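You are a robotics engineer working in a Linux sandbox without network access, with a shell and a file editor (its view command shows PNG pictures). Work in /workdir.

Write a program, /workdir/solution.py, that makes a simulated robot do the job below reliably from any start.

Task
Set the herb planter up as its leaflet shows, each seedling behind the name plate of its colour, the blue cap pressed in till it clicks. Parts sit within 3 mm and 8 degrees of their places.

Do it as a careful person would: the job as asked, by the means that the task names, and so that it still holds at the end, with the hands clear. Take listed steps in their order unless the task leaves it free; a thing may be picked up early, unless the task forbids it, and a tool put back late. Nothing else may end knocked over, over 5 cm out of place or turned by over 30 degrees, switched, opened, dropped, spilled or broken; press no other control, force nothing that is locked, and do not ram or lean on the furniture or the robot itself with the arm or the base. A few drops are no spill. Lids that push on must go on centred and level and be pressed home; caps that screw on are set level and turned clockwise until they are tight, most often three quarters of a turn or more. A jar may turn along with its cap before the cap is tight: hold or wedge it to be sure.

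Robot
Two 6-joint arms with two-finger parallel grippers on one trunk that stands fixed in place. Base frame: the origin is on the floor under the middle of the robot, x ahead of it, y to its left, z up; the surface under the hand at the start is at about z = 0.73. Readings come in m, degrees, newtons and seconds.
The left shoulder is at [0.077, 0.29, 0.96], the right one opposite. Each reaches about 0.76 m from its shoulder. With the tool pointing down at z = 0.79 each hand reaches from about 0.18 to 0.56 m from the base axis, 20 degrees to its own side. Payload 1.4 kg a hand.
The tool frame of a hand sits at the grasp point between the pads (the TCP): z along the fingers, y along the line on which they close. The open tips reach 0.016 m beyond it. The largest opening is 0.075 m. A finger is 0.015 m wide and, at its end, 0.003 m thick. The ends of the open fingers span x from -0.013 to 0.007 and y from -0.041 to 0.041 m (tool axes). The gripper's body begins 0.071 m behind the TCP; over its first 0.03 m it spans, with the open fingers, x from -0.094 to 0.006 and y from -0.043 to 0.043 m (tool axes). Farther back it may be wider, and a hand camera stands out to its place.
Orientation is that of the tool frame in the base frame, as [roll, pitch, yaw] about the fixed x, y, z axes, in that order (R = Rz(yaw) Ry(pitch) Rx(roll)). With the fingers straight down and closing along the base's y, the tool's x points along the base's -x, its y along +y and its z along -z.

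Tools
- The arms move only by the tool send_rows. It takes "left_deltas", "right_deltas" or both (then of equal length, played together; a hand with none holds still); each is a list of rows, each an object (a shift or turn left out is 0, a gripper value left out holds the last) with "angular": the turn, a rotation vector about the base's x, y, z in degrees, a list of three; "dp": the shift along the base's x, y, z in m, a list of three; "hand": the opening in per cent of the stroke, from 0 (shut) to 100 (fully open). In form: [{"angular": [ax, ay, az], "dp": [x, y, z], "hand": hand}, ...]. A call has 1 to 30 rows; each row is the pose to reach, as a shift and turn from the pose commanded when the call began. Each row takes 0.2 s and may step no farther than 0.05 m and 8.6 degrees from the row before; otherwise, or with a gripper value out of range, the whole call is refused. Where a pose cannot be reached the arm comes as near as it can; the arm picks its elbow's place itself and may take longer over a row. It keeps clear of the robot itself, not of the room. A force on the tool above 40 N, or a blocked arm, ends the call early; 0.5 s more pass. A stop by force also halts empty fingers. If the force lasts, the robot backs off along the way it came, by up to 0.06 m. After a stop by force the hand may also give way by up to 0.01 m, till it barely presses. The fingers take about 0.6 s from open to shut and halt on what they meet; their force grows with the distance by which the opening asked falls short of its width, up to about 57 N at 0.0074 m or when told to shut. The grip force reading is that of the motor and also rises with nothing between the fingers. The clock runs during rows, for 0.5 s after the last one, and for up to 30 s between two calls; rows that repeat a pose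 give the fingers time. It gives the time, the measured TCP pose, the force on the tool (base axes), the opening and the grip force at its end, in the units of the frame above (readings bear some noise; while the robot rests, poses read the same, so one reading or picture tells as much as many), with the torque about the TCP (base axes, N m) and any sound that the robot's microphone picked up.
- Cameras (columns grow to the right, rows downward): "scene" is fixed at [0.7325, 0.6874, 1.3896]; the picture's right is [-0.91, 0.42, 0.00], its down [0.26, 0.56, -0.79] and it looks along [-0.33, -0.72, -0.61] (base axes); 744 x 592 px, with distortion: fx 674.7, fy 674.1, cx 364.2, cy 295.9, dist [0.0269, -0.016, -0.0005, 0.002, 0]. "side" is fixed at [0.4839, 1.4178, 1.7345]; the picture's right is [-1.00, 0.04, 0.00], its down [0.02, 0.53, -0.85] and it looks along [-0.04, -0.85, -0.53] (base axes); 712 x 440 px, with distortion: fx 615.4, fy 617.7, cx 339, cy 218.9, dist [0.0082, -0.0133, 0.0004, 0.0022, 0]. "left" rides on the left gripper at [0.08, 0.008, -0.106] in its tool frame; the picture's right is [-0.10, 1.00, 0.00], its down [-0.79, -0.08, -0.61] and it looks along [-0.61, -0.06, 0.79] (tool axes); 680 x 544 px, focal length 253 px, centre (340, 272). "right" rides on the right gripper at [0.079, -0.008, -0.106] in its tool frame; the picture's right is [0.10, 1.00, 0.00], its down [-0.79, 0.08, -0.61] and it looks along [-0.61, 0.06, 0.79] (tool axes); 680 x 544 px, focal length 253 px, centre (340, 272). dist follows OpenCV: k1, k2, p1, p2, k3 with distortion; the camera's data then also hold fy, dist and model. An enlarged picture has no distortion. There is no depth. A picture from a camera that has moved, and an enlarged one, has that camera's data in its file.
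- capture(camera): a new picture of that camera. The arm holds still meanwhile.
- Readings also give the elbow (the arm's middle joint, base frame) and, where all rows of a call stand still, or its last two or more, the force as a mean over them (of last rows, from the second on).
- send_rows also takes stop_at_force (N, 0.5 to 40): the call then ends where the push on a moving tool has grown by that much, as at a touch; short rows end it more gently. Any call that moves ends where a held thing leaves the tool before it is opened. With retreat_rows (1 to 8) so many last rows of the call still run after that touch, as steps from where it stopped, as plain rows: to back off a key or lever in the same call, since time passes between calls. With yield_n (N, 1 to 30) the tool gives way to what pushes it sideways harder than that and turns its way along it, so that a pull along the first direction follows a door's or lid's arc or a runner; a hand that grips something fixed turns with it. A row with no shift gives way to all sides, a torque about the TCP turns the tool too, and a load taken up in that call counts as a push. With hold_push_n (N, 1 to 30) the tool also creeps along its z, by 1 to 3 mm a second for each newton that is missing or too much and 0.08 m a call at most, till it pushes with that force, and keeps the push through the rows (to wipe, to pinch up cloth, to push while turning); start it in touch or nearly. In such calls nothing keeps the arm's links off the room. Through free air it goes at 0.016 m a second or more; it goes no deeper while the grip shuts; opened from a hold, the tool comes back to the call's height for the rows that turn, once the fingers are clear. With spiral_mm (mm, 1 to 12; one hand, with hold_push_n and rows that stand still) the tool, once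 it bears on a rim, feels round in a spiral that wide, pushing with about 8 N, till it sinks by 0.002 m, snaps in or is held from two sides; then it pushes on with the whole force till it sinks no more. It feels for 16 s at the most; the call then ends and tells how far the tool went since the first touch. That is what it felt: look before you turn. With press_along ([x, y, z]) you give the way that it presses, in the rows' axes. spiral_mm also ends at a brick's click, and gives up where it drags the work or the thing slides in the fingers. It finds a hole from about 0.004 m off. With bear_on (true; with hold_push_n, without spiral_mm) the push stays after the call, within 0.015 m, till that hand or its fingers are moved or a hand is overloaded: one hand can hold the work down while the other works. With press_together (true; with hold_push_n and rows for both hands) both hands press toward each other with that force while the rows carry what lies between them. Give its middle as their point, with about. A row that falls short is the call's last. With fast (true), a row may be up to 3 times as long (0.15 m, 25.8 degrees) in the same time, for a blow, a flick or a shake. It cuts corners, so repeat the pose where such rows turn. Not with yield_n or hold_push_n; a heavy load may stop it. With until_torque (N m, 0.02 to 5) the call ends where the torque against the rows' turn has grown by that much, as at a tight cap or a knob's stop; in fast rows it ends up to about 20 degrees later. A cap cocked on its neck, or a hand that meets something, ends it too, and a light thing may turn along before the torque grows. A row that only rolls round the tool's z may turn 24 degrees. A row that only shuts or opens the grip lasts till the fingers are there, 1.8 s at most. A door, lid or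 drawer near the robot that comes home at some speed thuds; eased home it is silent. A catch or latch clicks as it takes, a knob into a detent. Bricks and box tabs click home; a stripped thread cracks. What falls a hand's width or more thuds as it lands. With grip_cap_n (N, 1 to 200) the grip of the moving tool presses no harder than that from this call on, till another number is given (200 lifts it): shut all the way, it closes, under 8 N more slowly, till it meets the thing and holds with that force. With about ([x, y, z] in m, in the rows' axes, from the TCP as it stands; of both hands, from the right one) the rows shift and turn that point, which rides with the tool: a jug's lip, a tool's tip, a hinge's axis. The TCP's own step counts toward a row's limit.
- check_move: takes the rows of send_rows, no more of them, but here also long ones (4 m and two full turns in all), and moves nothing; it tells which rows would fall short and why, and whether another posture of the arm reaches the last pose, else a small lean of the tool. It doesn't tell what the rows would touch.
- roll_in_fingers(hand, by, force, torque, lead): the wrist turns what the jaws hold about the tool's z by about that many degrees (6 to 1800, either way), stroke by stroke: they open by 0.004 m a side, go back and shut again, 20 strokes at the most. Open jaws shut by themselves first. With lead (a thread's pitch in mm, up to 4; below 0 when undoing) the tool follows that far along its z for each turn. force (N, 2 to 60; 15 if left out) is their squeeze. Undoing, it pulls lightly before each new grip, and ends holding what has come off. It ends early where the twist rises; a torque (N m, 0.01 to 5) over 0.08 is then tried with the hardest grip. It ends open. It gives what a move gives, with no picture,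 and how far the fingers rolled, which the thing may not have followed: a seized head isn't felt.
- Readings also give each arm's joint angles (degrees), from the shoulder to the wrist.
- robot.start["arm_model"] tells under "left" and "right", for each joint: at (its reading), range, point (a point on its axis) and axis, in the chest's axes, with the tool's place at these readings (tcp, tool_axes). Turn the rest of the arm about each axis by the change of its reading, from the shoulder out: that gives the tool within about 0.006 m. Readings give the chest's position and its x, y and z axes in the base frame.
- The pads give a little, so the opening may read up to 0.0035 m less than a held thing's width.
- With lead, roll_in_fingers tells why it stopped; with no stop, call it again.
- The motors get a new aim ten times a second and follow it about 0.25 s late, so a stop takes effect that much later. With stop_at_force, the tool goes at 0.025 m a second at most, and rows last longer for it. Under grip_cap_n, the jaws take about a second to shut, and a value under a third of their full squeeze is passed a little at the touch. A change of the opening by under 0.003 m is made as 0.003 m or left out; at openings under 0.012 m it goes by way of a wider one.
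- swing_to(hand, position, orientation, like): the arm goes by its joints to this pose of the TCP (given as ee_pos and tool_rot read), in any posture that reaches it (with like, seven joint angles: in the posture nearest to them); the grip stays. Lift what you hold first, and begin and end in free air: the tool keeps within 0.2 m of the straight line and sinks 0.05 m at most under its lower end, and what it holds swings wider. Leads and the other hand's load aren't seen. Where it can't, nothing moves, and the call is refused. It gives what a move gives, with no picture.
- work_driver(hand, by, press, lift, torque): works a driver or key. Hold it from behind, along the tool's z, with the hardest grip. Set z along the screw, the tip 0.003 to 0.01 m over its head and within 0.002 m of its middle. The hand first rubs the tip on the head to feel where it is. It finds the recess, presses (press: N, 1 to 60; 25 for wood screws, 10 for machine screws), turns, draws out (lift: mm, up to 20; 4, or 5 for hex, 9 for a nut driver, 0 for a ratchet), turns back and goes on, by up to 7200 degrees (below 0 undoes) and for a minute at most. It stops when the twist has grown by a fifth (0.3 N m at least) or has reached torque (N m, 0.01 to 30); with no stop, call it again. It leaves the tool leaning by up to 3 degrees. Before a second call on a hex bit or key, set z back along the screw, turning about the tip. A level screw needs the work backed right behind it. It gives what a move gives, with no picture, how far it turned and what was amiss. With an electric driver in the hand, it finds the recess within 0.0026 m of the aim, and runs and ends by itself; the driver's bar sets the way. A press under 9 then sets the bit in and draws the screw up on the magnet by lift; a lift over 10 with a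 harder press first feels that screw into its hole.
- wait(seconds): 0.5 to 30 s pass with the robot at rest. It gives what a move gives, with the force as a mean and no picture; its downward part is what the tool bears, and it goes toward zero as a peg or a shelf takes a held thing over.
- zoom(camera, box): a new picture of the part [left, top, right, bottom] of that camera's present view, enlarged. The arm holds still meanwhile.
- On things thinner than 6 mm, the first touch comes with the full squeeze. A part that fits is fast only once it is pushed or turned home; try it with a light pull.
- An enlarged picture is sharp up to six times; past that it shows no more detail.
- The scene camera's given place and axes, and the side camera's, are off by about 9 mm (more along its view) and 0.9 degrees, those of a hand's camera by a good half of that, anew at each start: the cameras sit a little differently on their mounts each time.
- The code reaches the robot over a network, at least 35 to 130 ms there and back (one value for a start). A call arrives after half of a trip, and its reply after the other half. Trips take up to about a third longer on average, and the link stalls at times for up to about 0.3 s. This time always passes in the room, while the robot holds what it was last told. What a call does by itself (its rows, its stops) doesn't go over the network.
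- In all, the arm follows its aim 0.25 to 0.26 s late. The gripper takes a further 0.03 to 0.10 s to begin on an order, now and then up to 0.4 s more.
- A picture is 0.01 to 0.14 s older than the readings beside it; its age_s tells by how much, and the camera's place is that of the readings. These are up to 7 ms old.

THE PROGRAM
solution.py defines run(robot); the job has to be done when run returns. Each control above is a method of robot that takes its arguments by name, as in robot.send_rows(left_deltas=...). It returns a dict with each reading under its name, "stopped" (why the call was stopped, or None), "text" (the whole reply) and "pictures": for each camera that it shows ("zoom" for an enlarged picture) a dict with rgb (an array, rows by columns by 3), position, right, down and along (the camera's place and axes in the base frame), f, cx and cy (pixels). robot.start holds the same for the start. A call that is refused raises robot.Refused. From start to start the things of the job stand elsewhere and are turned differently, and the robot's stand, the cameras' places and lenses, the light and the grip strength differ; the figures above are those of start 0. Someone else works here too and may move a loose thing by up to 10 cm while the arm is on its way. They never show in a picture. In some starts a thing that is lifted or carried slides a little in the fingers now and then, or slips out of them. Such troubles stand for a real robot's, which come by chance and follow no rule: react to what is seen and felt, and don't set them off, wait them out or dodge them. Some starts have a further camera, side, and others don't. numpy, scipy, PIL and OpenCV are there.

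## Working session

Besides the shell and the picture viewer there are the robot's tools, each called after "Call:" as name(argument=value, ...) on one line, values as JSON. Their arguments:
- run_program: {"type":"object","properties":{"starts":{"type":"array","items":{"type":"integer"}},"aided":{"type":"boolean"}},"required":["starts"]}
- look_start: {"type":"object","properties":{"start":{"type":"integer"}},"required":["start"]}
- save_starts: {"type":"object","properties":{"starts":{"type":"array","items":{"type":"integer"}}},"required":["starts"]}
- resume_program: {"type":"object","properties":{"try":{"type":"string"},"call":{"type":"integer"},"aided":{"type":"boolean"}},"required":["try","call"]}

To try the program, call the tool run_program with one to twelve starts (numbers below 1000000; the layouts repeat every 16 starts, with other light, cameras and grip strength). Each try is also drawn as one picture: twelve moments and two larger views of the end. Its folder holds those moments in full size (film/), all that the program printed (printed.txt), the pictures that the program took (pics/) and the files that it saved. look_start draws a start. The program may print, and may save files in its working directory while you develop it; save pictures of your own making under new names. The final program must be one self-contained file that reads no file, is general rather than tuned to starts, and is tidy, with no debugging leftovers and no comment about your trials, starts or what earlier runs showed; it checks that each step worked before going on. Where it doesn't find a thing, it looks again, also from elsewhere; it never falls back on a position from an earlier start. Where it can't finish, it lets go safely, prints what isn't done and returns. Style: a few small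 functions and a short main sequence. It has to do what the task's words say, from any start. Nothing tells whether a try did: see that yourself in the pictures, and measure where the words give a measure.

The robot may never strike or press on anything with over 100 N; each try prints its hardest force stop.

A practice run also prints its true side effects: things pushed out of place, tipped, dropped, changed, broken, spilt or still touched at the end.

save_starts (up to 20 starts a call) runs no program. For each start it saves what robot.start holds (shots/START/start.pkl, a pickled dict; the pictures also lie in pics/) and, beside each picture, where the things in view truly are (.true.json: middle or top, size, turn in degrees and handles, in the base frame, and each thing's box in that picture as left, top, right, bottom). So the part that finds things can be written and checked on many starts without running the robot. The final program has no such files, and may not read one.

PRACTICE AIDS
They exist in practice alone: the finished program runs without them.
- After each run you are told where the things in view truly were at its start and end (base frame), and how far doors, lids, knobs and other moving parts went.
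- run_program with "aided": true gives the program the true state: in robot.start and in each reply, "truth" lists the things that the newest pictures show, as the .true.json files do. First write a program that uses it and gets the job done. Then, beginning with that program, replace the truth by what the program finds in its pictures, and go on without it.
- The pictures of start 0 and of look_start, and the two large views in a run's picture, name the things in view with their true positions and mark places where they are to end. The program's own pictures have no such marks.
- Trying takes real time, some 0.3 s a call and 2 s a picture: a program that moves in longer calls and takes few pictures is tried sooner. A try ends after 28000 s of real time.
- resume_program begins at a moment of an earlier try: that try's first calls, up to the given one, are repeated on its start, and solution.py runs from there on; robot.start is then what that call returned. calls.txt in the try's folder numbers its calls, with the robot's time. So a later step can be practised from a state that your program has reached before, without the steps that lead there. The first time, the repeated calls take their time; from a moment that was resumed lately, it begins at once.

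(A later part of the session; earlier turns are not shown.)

```bash
cd /workdir; cat tmp/lg.sh; ls runs/045_start197 | head -20; grep -nE "noose|pulled|centred|drawn|TROUBLE|\] lid |seedling (left|right)" runs/045_start197/printed.txt runs/045_start197/log* 2>/dev/null | cut -c1-260; echo; grep -nE "tug|TROUBLE|\] cup " runs/045_start20[57]/printed.txt runs/045_start20[57]/log* 2>/dev/null| cut -c1-260
```

```text
#!/bin/bash
# usage: lg.sh run [from-pattern] [lines]
grep -v " find \|--- call\|refind\|moving\|register" /workdir/runs/$1/log.txt | sed -n "/${2:-.}/,\$p" | cut -c1-${4:-170} | head -${3:-50}
calls.txt
cp135.pkl
cp18.pkl
cp277.pkl
cp297.pkl
cp341.pkl
cp432.pkl
cp485.pkl
cp541.pkl
cp593.pkl
cp684.pkl
cp69.pkl
cp742.pkl
cp790.pkl
cp857.pkl
cp904.pkl
cp948.pkl
film
film.png
log.txt
runs/045_start197/log.txt:135:[31 446s] noose for chives seedling [-99.9  93.5  -0. ] 21.64 [0, np.float64(21.083291082852156)]
runs/045_start197/log.txt:136:[31 450s] lid right rest width 58 depth 7 [ 45.6 508.1 -35.2 166.2  -0.3  -0.9] [ 32.6 476.1  19.6 169.9  10.   33.9]
runs/045_start197/log.txt:141:[32 472s] TROUBLE the lid is not where it was
runs/045_start197/log.txt:149:[33 509s] noose for chives seedling [-96.2  92.3  -0. ] 29.09 [0, np.float64(21.083291082852156)]
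runs/045_start197/log.txt:150:[33 513s] lid right rest width 58 depth 7 [ 45.  452.2 -38.3 165.2   0.   -2.4] [ 34.7 478.   16.5 169.1  11.8  36.9]
runs/045_start197/log.txt:165:[39 596s] noose for chives seedling [-96.4 112.7  -0. ] 14.46 [0, np.float64(20.974384831997327)]
runs/045_start197/log.txt:166:[39 599s] lid left final width 58 depth 7 [-43.8 489.8 -11.4 133.8 -29.9 -25. ] [-26.5 587.1 -63.2 127.6   6.    7.1]
runs/045_start197/log.txt:180:[46 676s] noose [-0.8 -0.4  8.3 -0.   0.5 -0.2] [ 0.5  1.5 -0.9  0.  -0.1 -0.1]
runs/045_start197/log.txt:182:[47 689s] pulled [ 7.1 -3.8 -3.9  0.6 -0.1  1.5] [ 0.7  1.6 -1.2  0.1 -0.2 -0.1]
runs/045_start197/log.txt:183:[47 694s] centred [-1.2 -0.9  8.9 -0.3  0.4  0.1]
runs/045_start197/log.txt:185:[48 704s] drawn [692.2   8.  730. ]
runs/045_start197/log.txt:192:[51 746s] lid right rest width 58 depth 7 [ 33.5 488.8  14.  163.4  15.6  34.4] [ 18.6 504.6  14.  167.4 -18.9 -50. ]
runs/045_start197/log.txt:211:[58 828s] lid left final width 22 depth 7 [-24.  526.    9.4 142.   -3.3  -1.7] [-40.2 478.9   9.4 173.8 -37.2 -82. ]
runs/045_start197/log.txt:326:[104 1250s] thyme seedling right final width 32 depth 9 [  7.6 532.4 -28.  142.9   4.5   3.5] [ 23.1 508.5  10.7 142.8  -1.2  -2.8]
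runs/045_start197/log.txt:340:[110 1303s] basil seedling right final width 32 depth 9 [  7.9 552.9 -41.4 132.1  -3.3  -4.7] [ 34.3 444.6  -2.2 132.1  -1.6  -3.1]
runs/045_start197/log.txt:353:[116 1364s] chives seedling left final width 32 depth 9 [-25.6 566.6 -50.4 120.6  -2.5  -0.4] [-46.4 530.  -11.2 149.6 -53.6 -55.6]
runs/045_start197/log.txt:368:[123 1439s] end basil plate [ 0.3 -0.3 -0.9  0.6  0.7 -0.9] chives plate [ 0.2 -0.4 -0.7  0.1  0.2 -0.6] thyme plate [-0.5 -0.3 -0.8 -0.3  0.2 -1.2] lid [ 0.6  0.1 -0.7 -0.2  0.1 -0.3] cap [ 0.1 -0.3  0.3 -0.2  0.3  0. ] dipstick 

runs/045_start205/log.txt:140:[45 552s] cup 3 left final width 51.40 depth 9 [ -7.1 501.   -7.6 151.7   2.7  10.7] [-44.6 488.4  27.1 155.4 -12.8 -23.7]
runs/045_start205/log.txt:156:[50 624s] cup 1 left final width 51.40 depth 9 [-18.6 554.  -32.8 125.2  -3.2   1.5] [-32.1 440.    2.4 125.3  -4.5   0.6]
runs/045_start205/log.txt:169:[56 688s] tug cup 2 right 0 [  22.5  576.  -112.2  116.5  -18.5  -95.7]
runs/045_start205/log.txt:174:[58 707s] tug in [ 2.2  1.6  5.9  0.6 -1.6  0.7]
runs/045_start205/log.txt:175:[58 708s] tug in [ 0.2  0.7 -0.2 -0.3  0.   0.4]
runs/045_start205/log.txt:176:[58 710s] tug gap 0.00
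runs/045_start205/log.txt:179:[59 727s] TROUBLE the fingers missed the cup 2
runs/045_start205/log.txt:183:[60 744s] tug cup 2 right 0 [  23.2  581.1 -111.3  115.9  -18.1  -95.2]
runs/045_start205/log.txt:197:[63 790s] TROUBLE the cup 2 has been moved
runs/045_start205/log.txt:207:[64 808s] cup 2 left final width 51.40 depth 9 [-19.6 560.5 -52.1 119.   -5.6   2.2] [-43.1 415.2 -17.2 123.  -25.  -11.8]
runs/045_start205/log.txt:229:[71 879s] TROUBLE the arm did not get where it was sent
runs/045_start205/log.txt:273:[91 1058s] end basil plate [-0.2 -0.1 -0.5  0.2 -0.4  0.4] chives plate [-0.4 -0.2 -0.6 -0.2 -0.6  0.2] thyme plate [ 0.4 -0.1 -0.2 -0.4 -0.1  0.3] lid [ 0.5 -0.5 -0.  -0.   0.1  0.1] cap [ 0.  -0.4  0.3 -0.2  0.2  0. ] dipstick [
runs/045_start207/log.txt:140:[41 491s] cup 2 left final width 51.40 depth 9 [-13.4 465.5 -13.1 156.5   0.   -1.3] [-35.5 505.2  22.  156.4   0.6   0.5]
runs/045_start207/log.txt:156:[47 559s] cup 1 left final width 51.40 depth 9 [ -8.4 520.7  -7.3 155.1   2.5   3. ] [-30.3 517.   27.7 156.2  -6.7 -16.9]
runs/045_start207/log.txt:173:[53 629s] tug cup 3 left 0.53 [ -17.3  559.2 -110.9  114.8   12.2   95. ]
runs/045_start207/log.txt:178:[55 641s] tug in [ 2.5 -0.1  5.1 -0.4 -1.4  0.2]
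runs/045_start207/log.txt:179:[55 642s] tug in [ 0.7  1.3 -0.7  0.1  0.1  0.2]
runs/045_start207/log.txt:180:[55 644s] tug gap 9.10
runs/045_start207/log.txt:181:[56 652s] tug out 9.10 [-0.8  0.5 -1.5  0.2  0.7  0.6]
runs/045_start207/log.txt:183:[57 662s] cup 3 left final width 51.40 depth 9 [-15.7 572.  -57.2 123.1   2.3   1.5] [-31.7 461.9 -22.4 141.2  45.7  42. ]
runs/045_start207/log.txt:238:[81 909s] end basil plate [ 0.7  0.2 -0.3  0.2 -0.1  0. ] chives plate [-0.5 -0.3 -0.4  0.  -0.1  0.3] thyme plate [ 0.6  0.2 -0.3  0.1  0.1  0.3] lid [ 0.3 -0.3 -0.1 -0.1  0.1 -0.2] cap [-0.2 -0.3  0.3 -0.3  0.5 -0. ] dipstick [ 
```

View /workdir/runs/045_start197/film.png

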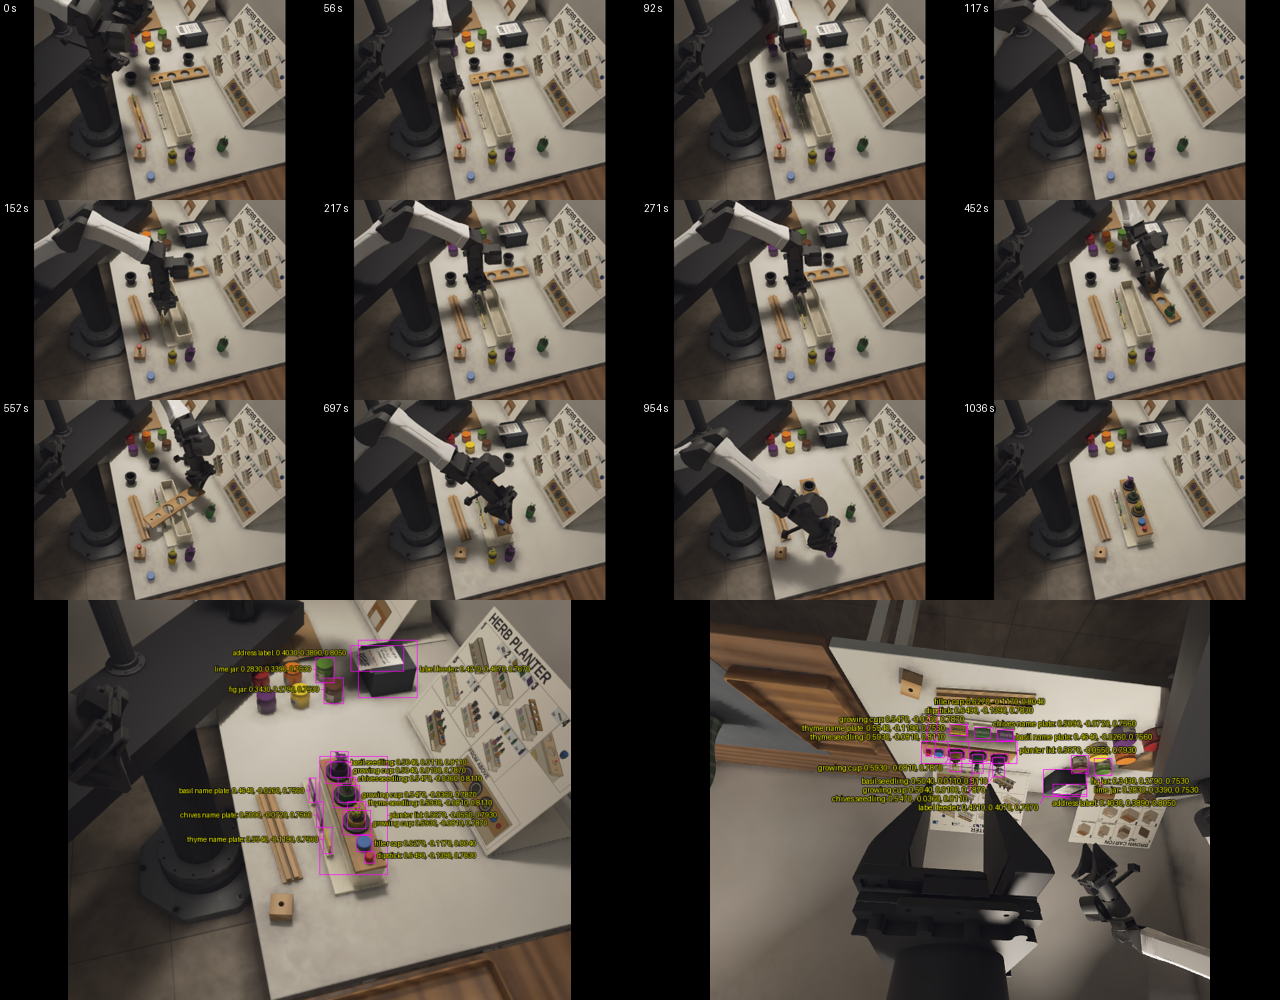

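```bash
cd /workdir; sed -n 165,235p runs/045_start205/log.txt | cut -c1-230; ls runs/045_start205 | tr '\n' ' '
```

```text
[55 679s] lower 10.00 [ 0.2 -1.   0.5 -0.2  0.1  0.1]
[55 682s] moving [-0.4  0.1 -0.2  0.1  0.2 -0. ]
[56 687s] placed [93. 97. 84. 81. 93.] [ 0.6 -0.6 -0.   0.1 -0.  -0. ]
[56 687s] --- call 452 cup 2
[56 688s] tug cup 2 right 0 [  22.5  576.  -112.2  116.5  -18.5  -95.7]
[56 696s] moving [ 0.4  0.5  1.5 -0.  -0.4  0.1]
[57 699s] pick 2 0.99 [ 9.3 -6.2 42.6 -1.9  1.3 -0.9] [ 0.3  2.9 -1.6  0.7 -0.2 -4.5]
[57 702s] moving [-0.1  0.  -0.4  0.   0.   0. ]
[58 705s] pick 2 0.97 [-0.6  1.6  0.4  0.1 -0.2  0.1] [ 0.3  2.9 -1.4  0.7 -0.1 -4.7]
[58 707s] tug in [ 2.2  1.6  5.9  0.6 -1.6  0.7]
[58 708s] tug in [ 0.2  0.7 -0.2 -0.3  0.   0.4]
[58 710s] tug gap 0.00
[58 712s] moving [-0.5  0.1 -0.8 -0.1  0.1 -0. ]
[58 716s] moving [-0.2  0.2 -0.4  0.   0.   0. ]
[59 727s] TROUBLE the fingers missed the cup 2
[59 739s] moving [-0.5  1.  -0.6  0.2  0.   0.1]
[59 743s] refind cup 2 0.53 1.03 [ 7.3 -1.5 -0.   0.  -0.  -0. ]
[60 744s] --- call 490 cup 2
[60 744s] tug cup 2 right 0 [  23.2  581.1 -111.3  115.9  -18.1  -95.2]
[60 751s] moving [ 0.7  0.5  1.2 -0.2 -0.3  0.3]
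[60 754s] register right False [13.] [12.7  6.3  1.  -0.6  0.6 -3. ]
[60 754s] register right False [38.] [39.1 12.5 -9.2  0.4  8.7 -0.2]
[60 754s] register right False [9.] [ 3.  -1.2  2.8  0.4  0.5 -0.3]
[60 754s] refind cup 2 0.32 0.59 [-3.1  6.4 -0.  -0.  -0.  -0. ]
[61 754s] pick 2 0.56 [ 22.2 -36.6  38.6  -2.6  -1.8  -7.8] [ -1.5  -2.1 -15.3  -1.8   5.3  -4.2]
[61 763s] refind cup 2 0.31 0.48 [-1.3  4.4  0.  -0.  -0.  -0. ]
[61 770s] refind cup 2 0.23 0.20 [ 1.2  1.2  0.  -0.  -0.  -0. ]
[62 770s] pick 5 0.37 [ 5.8 -1.5 -1.2 -0.1  1.3 -0.4] [ -1.5   0.7 -11.7  -0.8   5.1  -3.7]
[62 779s] moving [ 0.   0.3  0.2  0.1 -0.1  0.1]
[62 783s] refind cup 2 0.50 0.50 [-0.2 -0.1  0.   0.  -0.  -0. ]
[62 789s] refind cup 2 0.22 0.23 [ 0.3  0.2  0.   0.  -0.  -0. ]
[63 790s] pick 5 0.35 [ 4.4  1.2  1.   0.1 -0.1 -0.3] [ -1.4   1.8 -12.9  -0.8   5.   -3.5]
[63 790s] TROUBLE the cup 2 has been moved
[63 802s] moving [ 0.   0.4  0.1  0.1 -0.1  0. ]
[63 804s] register right False [25. 14. 33. 55. 18. 25. 46. 61.  0. 64. 13. 24. 39.  5.  0.] [ 0.7 -0.9 -0.3 -0.3  0.9 -2.1]
[63 805s] register right True [102. 108.  96. 102. 101. 106. 136.   1. 107.  95. 100. 103. 106. 101.] [-22.8  20.8  -3.6  -5.1  -5.3  -1.3]
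[63 806s] refind cup 2 0.05 0.18 [ 7.4 19.5 -0.  -0.   0.   0. ]
[63 806s] lost cup 2 0.16
[63 806s] refind cup 2 0.35 0.62 [-0.  -0.1 -4.9  3.9  2.3  0. ]
[63 806s] seat cup 2 0.57
[63 807s] find cup 2 4 1.00 1.00@719,86
[64 808s] --- call 523 cup 2
[64 808s] cup 2 left final width 51.40 depth 9 [-19.6 560.5 -52.1 119.   -5.6   2.2] [-43.1 415.2 -17.2 123.  -25.  -11.8]
[64 814s] moving [ 0.4  0.4  0.2 -0.2 -0.1  0.2]
[65 816s] pick 2 0.95 [ 0.9  4.5 39.7 -0.2  0.6 -2.8] [ 1.3 11.2 -8.1  4.3  2.2 -4.9]
[65 819s] moving [-0.4  0.2 -0.6 -0.1 -0.1  0.1]
[66 821s] pick 2 0.88 [ 0.4  1.4  0.7 -0.  -0.2  0.2] [ 1.3 11.3 -8.1  4.3  2.3 -4.9]
[66 825s] held 49.00 0.78 [-0.   1.4  0.1 -0.1 -0.2 -0.2]
[66 831s] moving [ 0.4  0.2  0.3 -0.1 -0.2  0.3]
[66 837s] refind cup 2 0.78 0.55 [-0.4  0.2  1.3 -0.8  0.8 -0.6]
[67 838s] hover [ 0.3 11.  17.4  0.7  0.1  1.2] 1.06 [96. 92. 80. 88. 84.] [-0.7  1.8  1.5  0.1  0.1 -0.6]
[67 842s] moving [ 0.1  0.2 -0.5 -0.1  0.   0.4]
[68 849s] hover [ 1.4 -0.   1.9 -0.6 -0.5  0.1] 1.06 [92. 85. 92. 70. 91.] [-0.6  1.8  1.5  0.1  0.1 -0.6]
[68 852s] lower 2.00 [-0.9  0.2 -0.3 -0.1  0.   0.2]
[68 855s] moving [ 0.1  0.4 -0.1  0.1  0.1  0.1]
[69 860s] placed [ 96. 102.  88.  86.  89.] [-0.   0.5  0.1  0.   0.1  0. ]
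[69 860s] --- call 563 basil seedling
[69 861s] basil seedling left final width 32 depth 9 [-65.7 517.2   0.  145.7  -2.8   1.4] [-30.5 491.3  39.  145.8   2.8  11. ]
[69 864s] moving [ 0.1 -0.5  0.  -0.2  0.   0. ]
[70 866s] pick 2 1.01 [-4.8 12.  44.9  1.7 -0.6 -0.3] [  1.4  -2.  -14.8   4.4  -0.4  -4.4]
[70 869s] moving [ 0.5 -0.1  0.  -0.  -0.2  0.2]
[71 872s] pick 2 1.02 [-0.  -0.7  0.3 -0.1  0.2  0.1] [  1.6  -2.  -14.9   4.5  -0.2  -4.5]
[71 876s] held 31.30 0.47 [-0.1 -0.1 -0.  -0.  -0.1  0.1]
[71 879s]   ! None left hand out of reach, approached as far as the arm can: row 4 (row 4: the arm would meet the other arm; short by 0.013 m and 0.0 degrees) []
[71 879s] TROUBLE the arm did not get where it was sent
[71 889s] moving [-0.2  0.3 -0.2  0.1  0.1 -0. ]
[72 893s] --- call 587 basil seedling
[72 900s] moving [ 0.4 -0.1  0.1 -0.1 -0.1  0.1]
[72 903s] refind basil seedling 1.07 1.06 [-0.3 -0.1  0.5 -1.4  0.3 -2.2]
[73 907s] hover [ 2.3  2.2 14.   0.7 -0.2 -1.2] 1.06 [108. 106. 100.  90.  95.] [-2.9 -0.8  1.3  0.1  0.4  0.2]
[74 915s] hover [ 2.1 -0.1  0.9  0.1 -0.  -0.1] 1.05 [108. 104. 100.  86.  97.] [-3.  -0.8  1.5 -0.   0.5  0.2]
calls.txt cp130.pkl cp18.pkl cp183.pkl cp224.pkl cp266.pkl cp313.pkl cp364.pkl cp407.pkl cp452.pkl cp490.pkl cp523.pkl cp563.pkl cp587.pkl cp627.pkl cp682.pkl cp73.pkl film film.png log.txt o001.jpg o002.jpg o003.jpg o004.jpg o005.jpg o006.jpg o007.jpg o008.jpg o009.jpg o010.jpg o011.jpg o012.jpg o013.jpg o014.jpg o015.jpg o016.jpg o017.jpg o018.jpg o019.jpg o020.jpg o021.jpg o022.jpg o023.jpg o024.jpg o025.jpg o026.jpg o027.jpg o028.jpg o029.jpg o030.jpg o031.jpg o032.jpg o033.jpg o034.jpg o035.jpg o036.jpg o037.jpg o038.jpg o039.jpg o040.jpg o041.jpg o042.jpg o043.jpg o044.jpg o045.jpg o046.jpg o047.jpg o048.jpg o049.jpg o050.jpg o051.jpg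 o052.jpg o053.jpg o054.jpg o055.jpg o056.jpg o057.jpg o058.jpg o059.jpg o060.jpg o061.jpg o062.jpg o063.jpg o064.jpg o065.jpg o066.jpg o067.jpg o068.jpg o069.jpg o070.jpg o071.jpg o072.jpg o073.jpg o074.jpg o075.jpg o076.jpg o077.jpg o078.jpg o079.jpg o080.jpg o081.jpg o082.jpg o083.jpg o084.jpg o085.jpg o086.jpg o087.jpg o088.jpg o089.jpg o090.jpg o091.jpg pics printed.txt solution.py 
```

```bash
cd /workdir; cat dev/devlog.py | head -70; python3 - <<'E'
from PIL import Image
ims=[Image.open(f'/workdir/runs/045_start205/o0{n}.jpg') for n in (58,59,61,62)]
print([i.size for i in ims])
E
```

```text
import sys,numpy as np,cv2,time
np.set_printoptions(suppress=True,precision=1,linewidth=200)
_N=[0]; _F=[None]; T0=time.time()
def fmt(v): return f'{v:.2f}' if isinstance(v,(float,np.floating)) else str(v)
def log(*a,quiet=False):
    if quiet: return
    if _F[0] is None: _F[0]=open('log.txt','w')
    print(f'[{_N[0]} {time.time()-T0:.0f}s]',*map(fmt,a),file=_F[0],flush=True)
def brief(r):
    keep=[l for l in r['text'].split('\n') if not any(k in l for k in ('_ee_pos','_tool_rot','joint angles','_elbow','chest','_torque','clock','finger_gap','grasp_force','wrist_force','mean force','joints allow','stops so far'))]
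    return ' | '.join(keep)[:300]
def odd(r,options):
    if 'hold_push_n' not in options and (r['stopped'] or brief(r)): log('  !',r['stopped'],brief(r),[k for k in r if 'sound' in k])
def snap(arm,views):
    import dbg
    _N[0]+=1; versus(arm)
    cv2.imwrite(f'o{_N[0]:03d}.jpg',montage([dbg.draw(v,arm.things,others=arm.things) for v in views]))
def montage(ims):
    ims=[cv2.copyMakeBorder(i[:544,:700],0,max(0,544-i.shape[0]),0,max(0,700-i.shape[1]),0) for i in ims]
    if len(ims)>4: ims=ims[1:]
    if len(ims)==3: ims.append(ims[0]*0)
    return np.hstack(ims) if len(ims)<3 else np.vstack([np.hstack(ims[:2]),np.hstack(ims[2:4])])
import pickle
_TRUTH=[]
def versus(arm):
    T=[t for l in _TRUTH[-6:] for t in (l if isinstance(l,list) else l.get('things',[]))][::-1]; out={}
    for b in arm.things:
        c=b.world[:3,3]+b.world[:3,:3]@((b.shape.lo+b.shape.hi)/2); key=b.name.split()[0] if 'cup' in b.name else b.name.replace(' plate',' name plate')
        m=[t for t in T if key in t['name'] and np.linalg.norm(np.array(t['centre'])*1000-c)<20]
        if m: out[b.name]=(c,np.array(m[0]['centre'])*1000,m[0].get('tilt'))
    if out:
        with open('versus.pkl','ab') as f: pickle.dump((_N[0],arm.name,getattr(arm,'held',None) and arm.held.name,arm.mover.world,out),f)
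    _TRUTH.clear()
class Counting:
    def __init__(self,robot,n=0): self._r,self.n,self.start,self.Refused=robot,n,robot.start,robot.Refused
    def __getattr__(self,k):
        f=getattr(self._r,k)
        def g(**kw):
            self.n+=1; r=f(**kw)
            if r.get('truth'): _TRUTH.append(r['truth'])
            return r
        return g
def _shared():
    import p1_shapes as p
    return {k:getattr(p,k) for k in 'TROUGH LID RACK PLATE STAND CUP POT CAP STICK'.split()}
def checkpoint(job,name):
    r=job.arms[0].robot; sh={id(v):k for k,v in _shared().items()}; sh[id(r)]='robot'
    if getattr(checkpoint,'n',None)==r.n: return
    checkpoint.n=r.n
    class P(pickle.Pickler):
        def persistent_id(self,o): return sh.get(id(o))
    for e in job.eyes: e.goal=None; e.wide.pyramid=[]; e.wide.soft=None; e.wide.rgb=None
    with open(f'cp{r.n}.pkl','wb') as f: P(f).dump(job)
    log('--- call',r.n,name)
def restore(path,robot):
    sh=_shared(); sh['robot']=robot
    class U(pickle.Unpickler):
        def persistent_load(self,k): return sh[k]
    return U(open(path,'rb')).load()
[(1400, 544), (1400, 1088), (1400, 544), (1400, 1088)]
```

View /workdir/runs/045_start205/o059.jpg

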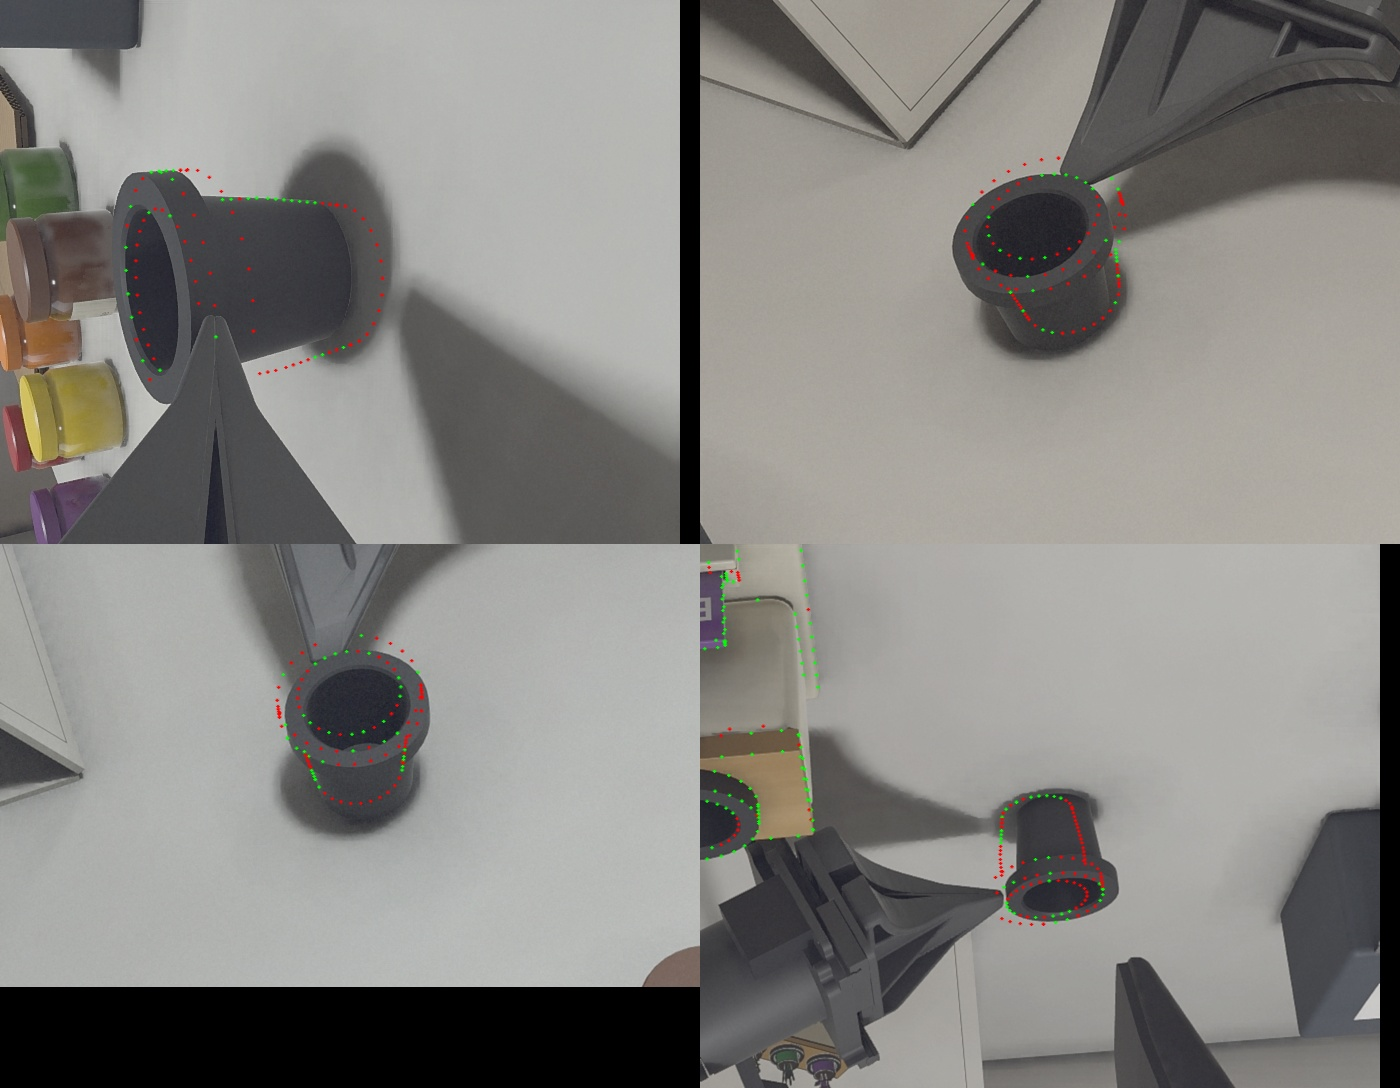

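View /workdir/runs/045_start207/o056.jpg

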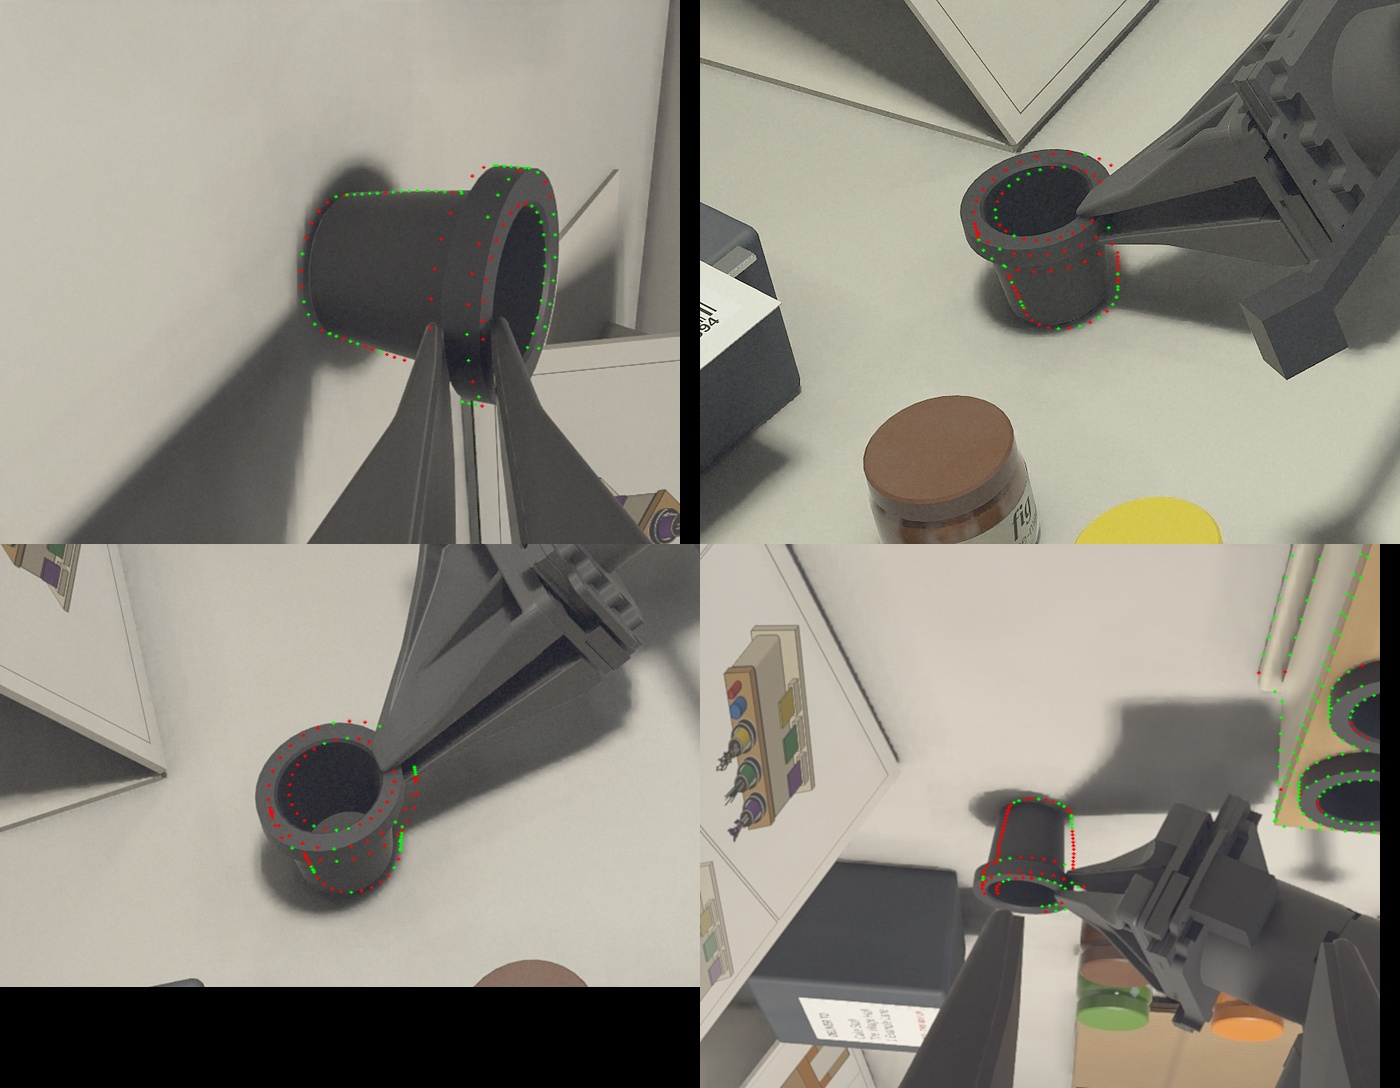

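View /workdir/runs/045_start205/o058.jpg

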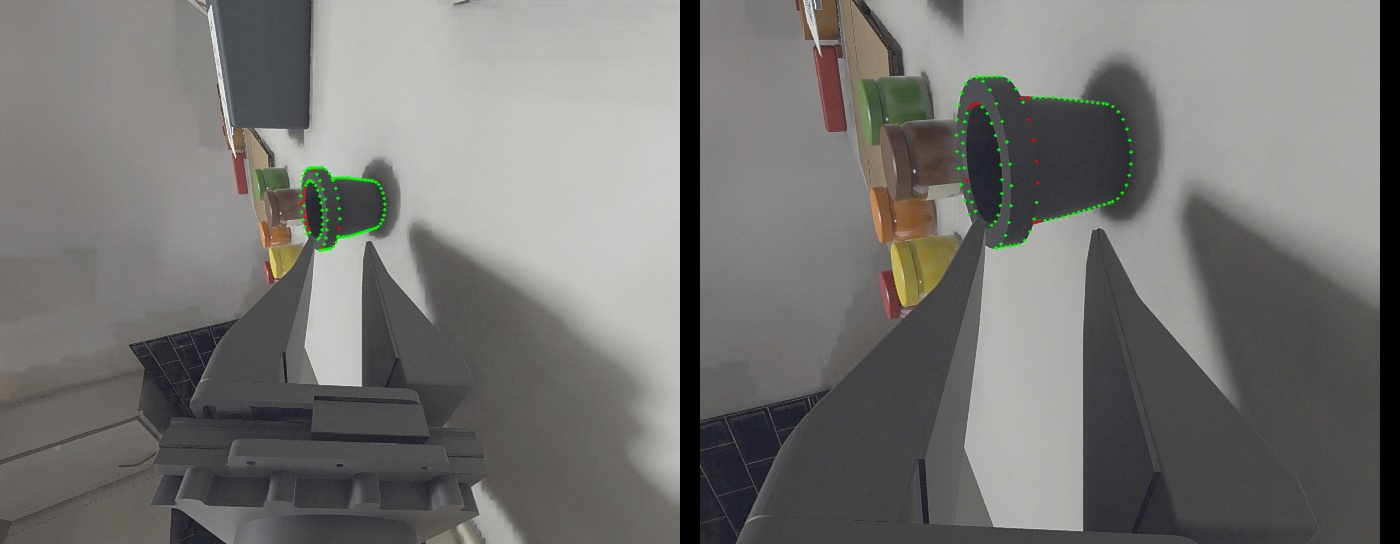

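```bash
cd /workdir; cat dev/p1_shapes.py
```

```text
import itertools
from contextlib import contextmanager

import cv2
import numpy as np
from scipy.spatial.transform import Rotation

# ---------------------------------------------------------------- geometry (mm and degrees)

TABLE = 730.0


def pose(p=(0, 0, 0), R=np.eye(3)):
    T = np.eye(4)
    T[:3, :3], T[:3, 3] = R, p
    return T


def turn(*v):
    """Rotation matrix of a rotation vector."""
    return cv2.Rodrigues(np.radians(np.array(v, float)))[0]


def angles(R):
    """Rotation vector of a rotation matrix."""
    return Rotation.from_matrix(R[:3, :3]).as_rotvec(degrees=True)


def twist(x):
    return pose(x[:3], turn(*x[3:]))


def untwist(T):
    return np.r_[T[:3, 3], angles(T)]


def inv(T):
    return pose(-T[:3, :3].T @ T[:3, 3], T[:3, :3].T)


def put(T, P):
    return P @ T[:3, :3].T + T[:3, 3]


def raised(T, dz):
    return pose((0, 0, dz)) @ T


def norm(v):
    return np.linalg.norm(v, axis=-1)


def grid(*axes):
    return np.array(list(itertools.product(*axes)), float)


def box_dist(P, lo, hi):
    q = np.maximum(np.array(lo, float) - P, P - np.array(hi, float))
    deepest = np.maximum(np.maximum(q[..., 0], q[..., 1]), q[..., 2])
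    return norm(np.maximum(q, 0)) + np.minimum(deepest, 0)


def line(a, b, n):
    """n edge samples, each a point and its direction."""
    a, b = np.array(a, float), np.array(b, float)
    return np.hstack([a + (np.arange(n)[:, None] + .5) / n * (b - a), np.tile((b - a) / norm(b - a), (n, 1))])


def ring(r, z, x=0, n=28):
    a = np.arange(n) * 2 * np.pi / n
    return np.stack([x + r * np.cos(a), r * np.sin(a), z + 0 * a, -np.sin(a), np.cos(a), 0 * a], 1)


def rectangle(x0, x1, y0, y1, z, nx, ny, cut):
    return np.vstack([line((x0 + cut, y, z), (x1 - cut, y, z), nx) for y in (y0, y1)]
                     + [line((x, y0 + cut, z), (x, y1 - cut, z), ny) for x in (x0, x1)])


def box_edges(lo, hi, n):
    return np.vstack([rectangle(lo[0], hi[0], lo[1], hi[1], z, n[0], n[1], .5) for z in (lo[2], hi[2])]
                     + [line((x, y, lo[2]), (x, y, hi[2]), n[2]) for x in (lo[0], hi[0]) for y in (lo[1], hi[1])])


def box_skin(lo, hi, step):
    P = grid(*[np.linspace(a, b, int(np.ceil((b - a) / step)) + 1) for a, b in zip(lo, hi)])
    return P[box_dist(P, lo, hi) > -1e-6]


# ---------------------------------------------------------------- the shapes of the kit
# A shape has bounds (lo, hi), a distance function, the edges seen from an eye and skin points.

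CUP_X, CAP_X, STICK_X, SLOT_Y = (-92, -28, 36), 86, 116, -54
FLOOR_Z, SLOT_Z, RIM_Z, LID_Z = 8, 18, 62, (7.8, 16)


class Block:
    def __init__(self, lo, hi, samples=(10, 4, 6)):
        self.lo, self.hi = np.array(lo, float), np.array(hi, float)
        self.lines, self.skin = box_edges(lo, hi, samples), box_skin(lo, hi, 8)
        self.painted = grid(*[np.linspace(a, b, 7)[1:-1] for a, b in zip(lo[:2], hi[:2])], hi[2:])

    def dist(self, P):
        return box_dist(P, self.lo, self.hi)

    def edges(self, eye):
        return self.lines


class Lid(Block):
    HOLES = [(x, 21) for x in CUP_X] + [(CAP_X, 10.25), (STICK_X, 4.45)]

    def __init__(self):
        super().__init__((-135, -29, LID_Z[0]), (135, 29, LID_Z[1]), (26, 8, 2))
        self.lines = np.vstack([self.lines] + [ring(r, z, x, 24) for x, r in self.HOLES for z in LID_Z])
        top = grid(np.arange(-131, 132, 9), (-25, -13, 0, 13, 25), [LID_Z[1]])
        self.painted = top[self.dist(top - (0, 0, 4)) < -2]

    def dist(self, P):
        holes = [r - np.hypot(P[..., 0] - x, P[..., 1]) for x, r in self.HOLES]
        return np.max([super().dist(P)] + holes, 0)


class Rack(Block):
    def __init__(self):
        super().__init__((-110, -20, 0), (110, 20, 16))
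        self.lines = np.vstack([box_edges((-110, -20, 0), (110, 20, 6), (12, 4, 1))]
                               + [box_edges((-110, y, 6), (110, y + 9.2, 16), (12, 2, 2)) for y in (-11.9, 2.7)])
        self.painted = np.vstack([grid(range(-100, 101, 10), (-y, y), [z]) for y, z in ((7, 16), (16, 6))])

    def dist(self, P):
        folded = np.concatenate([np.abs(P[..., :2]), P[..., 2:]], -1)
        return np.minimum(box_dist(P, (-110, -20, 0), (110, 20, 6)), box_dist(folded, (-110, 2.7, 0), (110, 11.9, 16)))


class Trough:
    """Its origin lies under the middle of the tub; x runs to the right and y to the back."""
    lo, hi = np.array([-140., -66, 0]), np.array([140., 38, RIM_Z])
    sharp = np.vstack([rectangle(-135, 135, -28, 28, FLOOR_Z, 20, 6, 6)]
                      + [rectangle(x - 26.6, x + 26.6, SLOT_Y - 6.8, SLOT_Y + 6.8, FLOOR_Z, 5, 3, .7) for x in CUP_X]
                      + [rectangle(x + s * 22.6, x + s * 26.6, SLOT_Y - 2.6, SLOT_Y + 2.6, SLOT_Z, 1, 4, 0)
                         for x in CUP_X for s in (-1, 1)])
    rounded = [(1.8, rectangle(-133, 133, -26.3, 26.3, RIM_Z - 1.8, 22, 10, 5)),
               (1.6, rectangle(-138.2, 138.2, -64.4, 36.5, FLOOR_Z - 1.6, 20, 12, 3)),
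               (2, np.vstack([line((x, y, 12), (x, y, 57), 6) for x in (-132.3, 132.3) for y in (-25.5, 25.5)])),
               (.8, np.vstack([line((x - 21, SLOT_Y + y, SLOT_Z - .8), (x + 21, SLOT_Y + y, SLOT_Z - .8), 6)
                               for x in CUP_X for y in (-6, -3.4, 3.4, 6)]))]
    painted = np.vstack([grid(range(-120, 121, 20), (-28, -24.5, 24.5, 28), (25, 48)),
                         grid(range(-120, 121, 20), (-38, 0), [FLOOR_Z])])

    def dist(self, P):
        tub = np.maximum(box_dist(P, (-132.8, -25.8, 0), (132.8, 25.8, RIM_Z - 2.3)) - 2,
                         -box_dist(P, (-131.5, -24.8, FLOOR_Z), (131.5, 24.8, 200)))
        Q = P - (0, SLOT_Y, 0)
        Q[..., 0] -= CUP_X[1] + 64 * np.clip(np.round((Q[..., 0] - CUP_X[1]) / 64), -1, 1)
        slots = np.maximum(box_dist(Q, (-26.6, -6.6, 0), (26.6, 6.6, SLOT_Z - .2)),
                           -box_dist(Q, (-22.6, -2.7, FLOOR_Z), (22.6, 2.7, 200)))
        return np.min([tub, slots, box_dist(P, (-138, -64, 2), (138, 36, FLOOR_Z - 2)) - 2], 0)

    def edges(self, eye):
        found = [self.sharp]
        for radius, cores in self.rounded:
            side = np.cross(cores[:, 3:], eye - cores[:, :3])
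            side = np.pad(radius * side / norm(side)[:, None], ((0, 0), (0, 3)))
            found += [cores + side, cores - side]
        return np.vstack(found)


class Lathe:
    """A round part, from its profile of (radius, height) and the rings that show as edges."""

    def __init__(self, profile, rings, bore=None, plant=None, painted_from=0):
        self.profile, self.bore, self.plant = np.array(profile, float), bore, plant
        r, self.top = self.profile[:, 0].max(), profile[-1][1]
        self.lo, self.hi = np.array([-r, -r, 0]), np.array([r, r, plant or self.top])
        self.lines = np.vstack([ring(*c) for c in rings])
        heights = np.linspace(0, self.top, int(self.top / 5) + 2)
        self.skin = np.vstack([ring(self.radius(z), z, n=14)[:, :3] for z in heights]
                              + [ring(r / 2, self.top, n=6)[:, :3]] * (not plant))
        self.painted = self.skin[self.skin[:, 2] >= painted_from]

    def radius(self, z):
        return np.interp(z, self.profile[:, 1], self.profile[:, 0])

    def dist(self, P):
        r, z = np.hypot(P[..., 0], P[..., 1]), P[..., 2]
        d = np.maximum(r - self.radius(z), np.maximum(-z, z - self.top))
        if self.bore:
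            d = np.maximum(d, np.minimum(self.bore - r, z - 3))
        if self.plant:
            d = np.minimum(d, np.maximum(r - 13, np.maximum(self.top - z, z - self.plant)))
        return d

    def edges(self, eye):
        found, bearing = [self.lines], np.arctan2(eye[1], eye[0])
        for (r0, z0), (r1, z1) in zip(self.profile, self.profile[1:]):
            if z1 - z0 > 3:
                half = np.arccos(np.clip((r0 + (r1 - r0) / (z1 - z0) * (eye[2] - z0)) / max(norm(eye[:2]), 1), -1, 1))
                found += [line((r0 * np.cos(a), r0 * np.sin(a), z0), (r1 * np.cos(a), r1 * np.sin(a), z1),
                               int((z1 - z0) / 2.5) + 2) for a in (bearing - half, bearing + half)]
        return np.vstack(found)


# A finger's sections: where along the tool, how far back it reaches and how thick it is.
FINGER = [(15.5, -4, 3), (8, -11, 3.7), (0, -19, 5.1), (-10, -30, 6.9), (-20, -41, 10), (-32, -54, 15), (-45, -67, 21),
          (-57, -80, 25)]


class Hand:
    """Fingers, gripper body and wrist in the tool frame, at a given opening."""
    lo, hi = np.array([-100., -65, -190]), np.array([10., 65, 16])

    bulk = np.vstack([grid(np.linspace(-94, 7, 9), np.linspace(-45, 45, 8), [-68]),
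                      *[rectangle(-94, 7, -45, 45, z, 7, 6, 0)[:, :3] for z in (-84, -100)],
                      line((7, 0, -115), (70, 0, -115), 5)[:, :3],
                      put(pose((87, 0, -116), turn(0, -37.6, 0)), box_skin((-12, -20, -12), (12, 20, 12), 14)),
                      *[ring(36, z, -44, 10)[:, :3] for z in (-125, -160, -200)]])

    def __init__(self, gap):
        self.half = gap / 2
        self.fingers = np.array([(x, s * (self.half + y), z) for s in (-1, 1) for z, back, thick in FINGER
                                 for x in np.linspace(back, 7, 3 + int(-back / 18)) for y in (0, thick)])
        self.skin = np.vstack([self.fingers, self.bulk])

    def dist(self, P):
        x, y, z = P[..., 0], np.abs(P[..., 1]) - self.half, P[..., 2]
        finger = np.max([x - 6.5, np.interp(z, (-65, -45, -20, 0, 13), (-94, -46.4, -28.8, -15.9, -4.2)) - x,
                         -y, y - np.interp(z, (-55, -14, 13), (24.8, 7.6, 2.7)), z - 13.1, -75 - z], 0)
        wrist = np.maximum(np.hypot(x + 44, P[..., 1]) - 31, np.abs(z + 140) - 50)
        return np.min([finger, wrist, box_dist(P, (-94, -46, -100), (7, 46, -61))], 0)

    def edges(self, eye):
        found = []
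        for s in (-1, 1):
            outer = [(6.5, s * (self.half + t), z) for t, z in ((0, 13.1), (2.7, 13.1), (7.55, -14), (21, -46))]
            inner = [(x, s * self.half, z) for x, z in ((6.5, 13.1), (-4.2, 13.1), (-15.9, 0), (-28.8, -20))]
            found += [line(a, b, int(norm(np.subtract(a, b)) / 2.2) + 1)
                      for path in (outer, inner) for a, b in zip(path, path[1:])]
        return np.vstack(found)


TROUGH, LID, RACK = Trough(), Lid(), Rack()
PLATE = Block((-22, -2, 0), (22, 2, 36), (10, 4, 8))
STAND = Block((-20, -20, 0), (20, 20, 28), (6, 6, 5))
CUP = Lathe([(16.2, 0), (19, 20), (19.3, 36.3), (25.5, 36.31), (25.5, 44)],
            [(16.2, 0), (25.5, 36.3), (25.5, 44), (18.3, 44)], bore=17.5)
POT = Lathe([(13, 0), (16, 36.7), (16, 52.7)], [(13, 0), (16, 52.7)], plant=85)
CAP = Lathe([(9.3, 0), (9.9, 1.5), (9.9, 8), (13.4, 8.01), (13.4, 18.8), (12.3, 20)],
            [(9.3, 0), (13.4, 8), (13.4, 18.8), (12.3, 20)])
STICK = Lathe([(4, 0), (4, 53.8), (8, 53.81), (8, 66.5), (6.5, 68)], [(8, 53.8), (8, 66.5), (6.5, 68)],
              painted_from=54)
```

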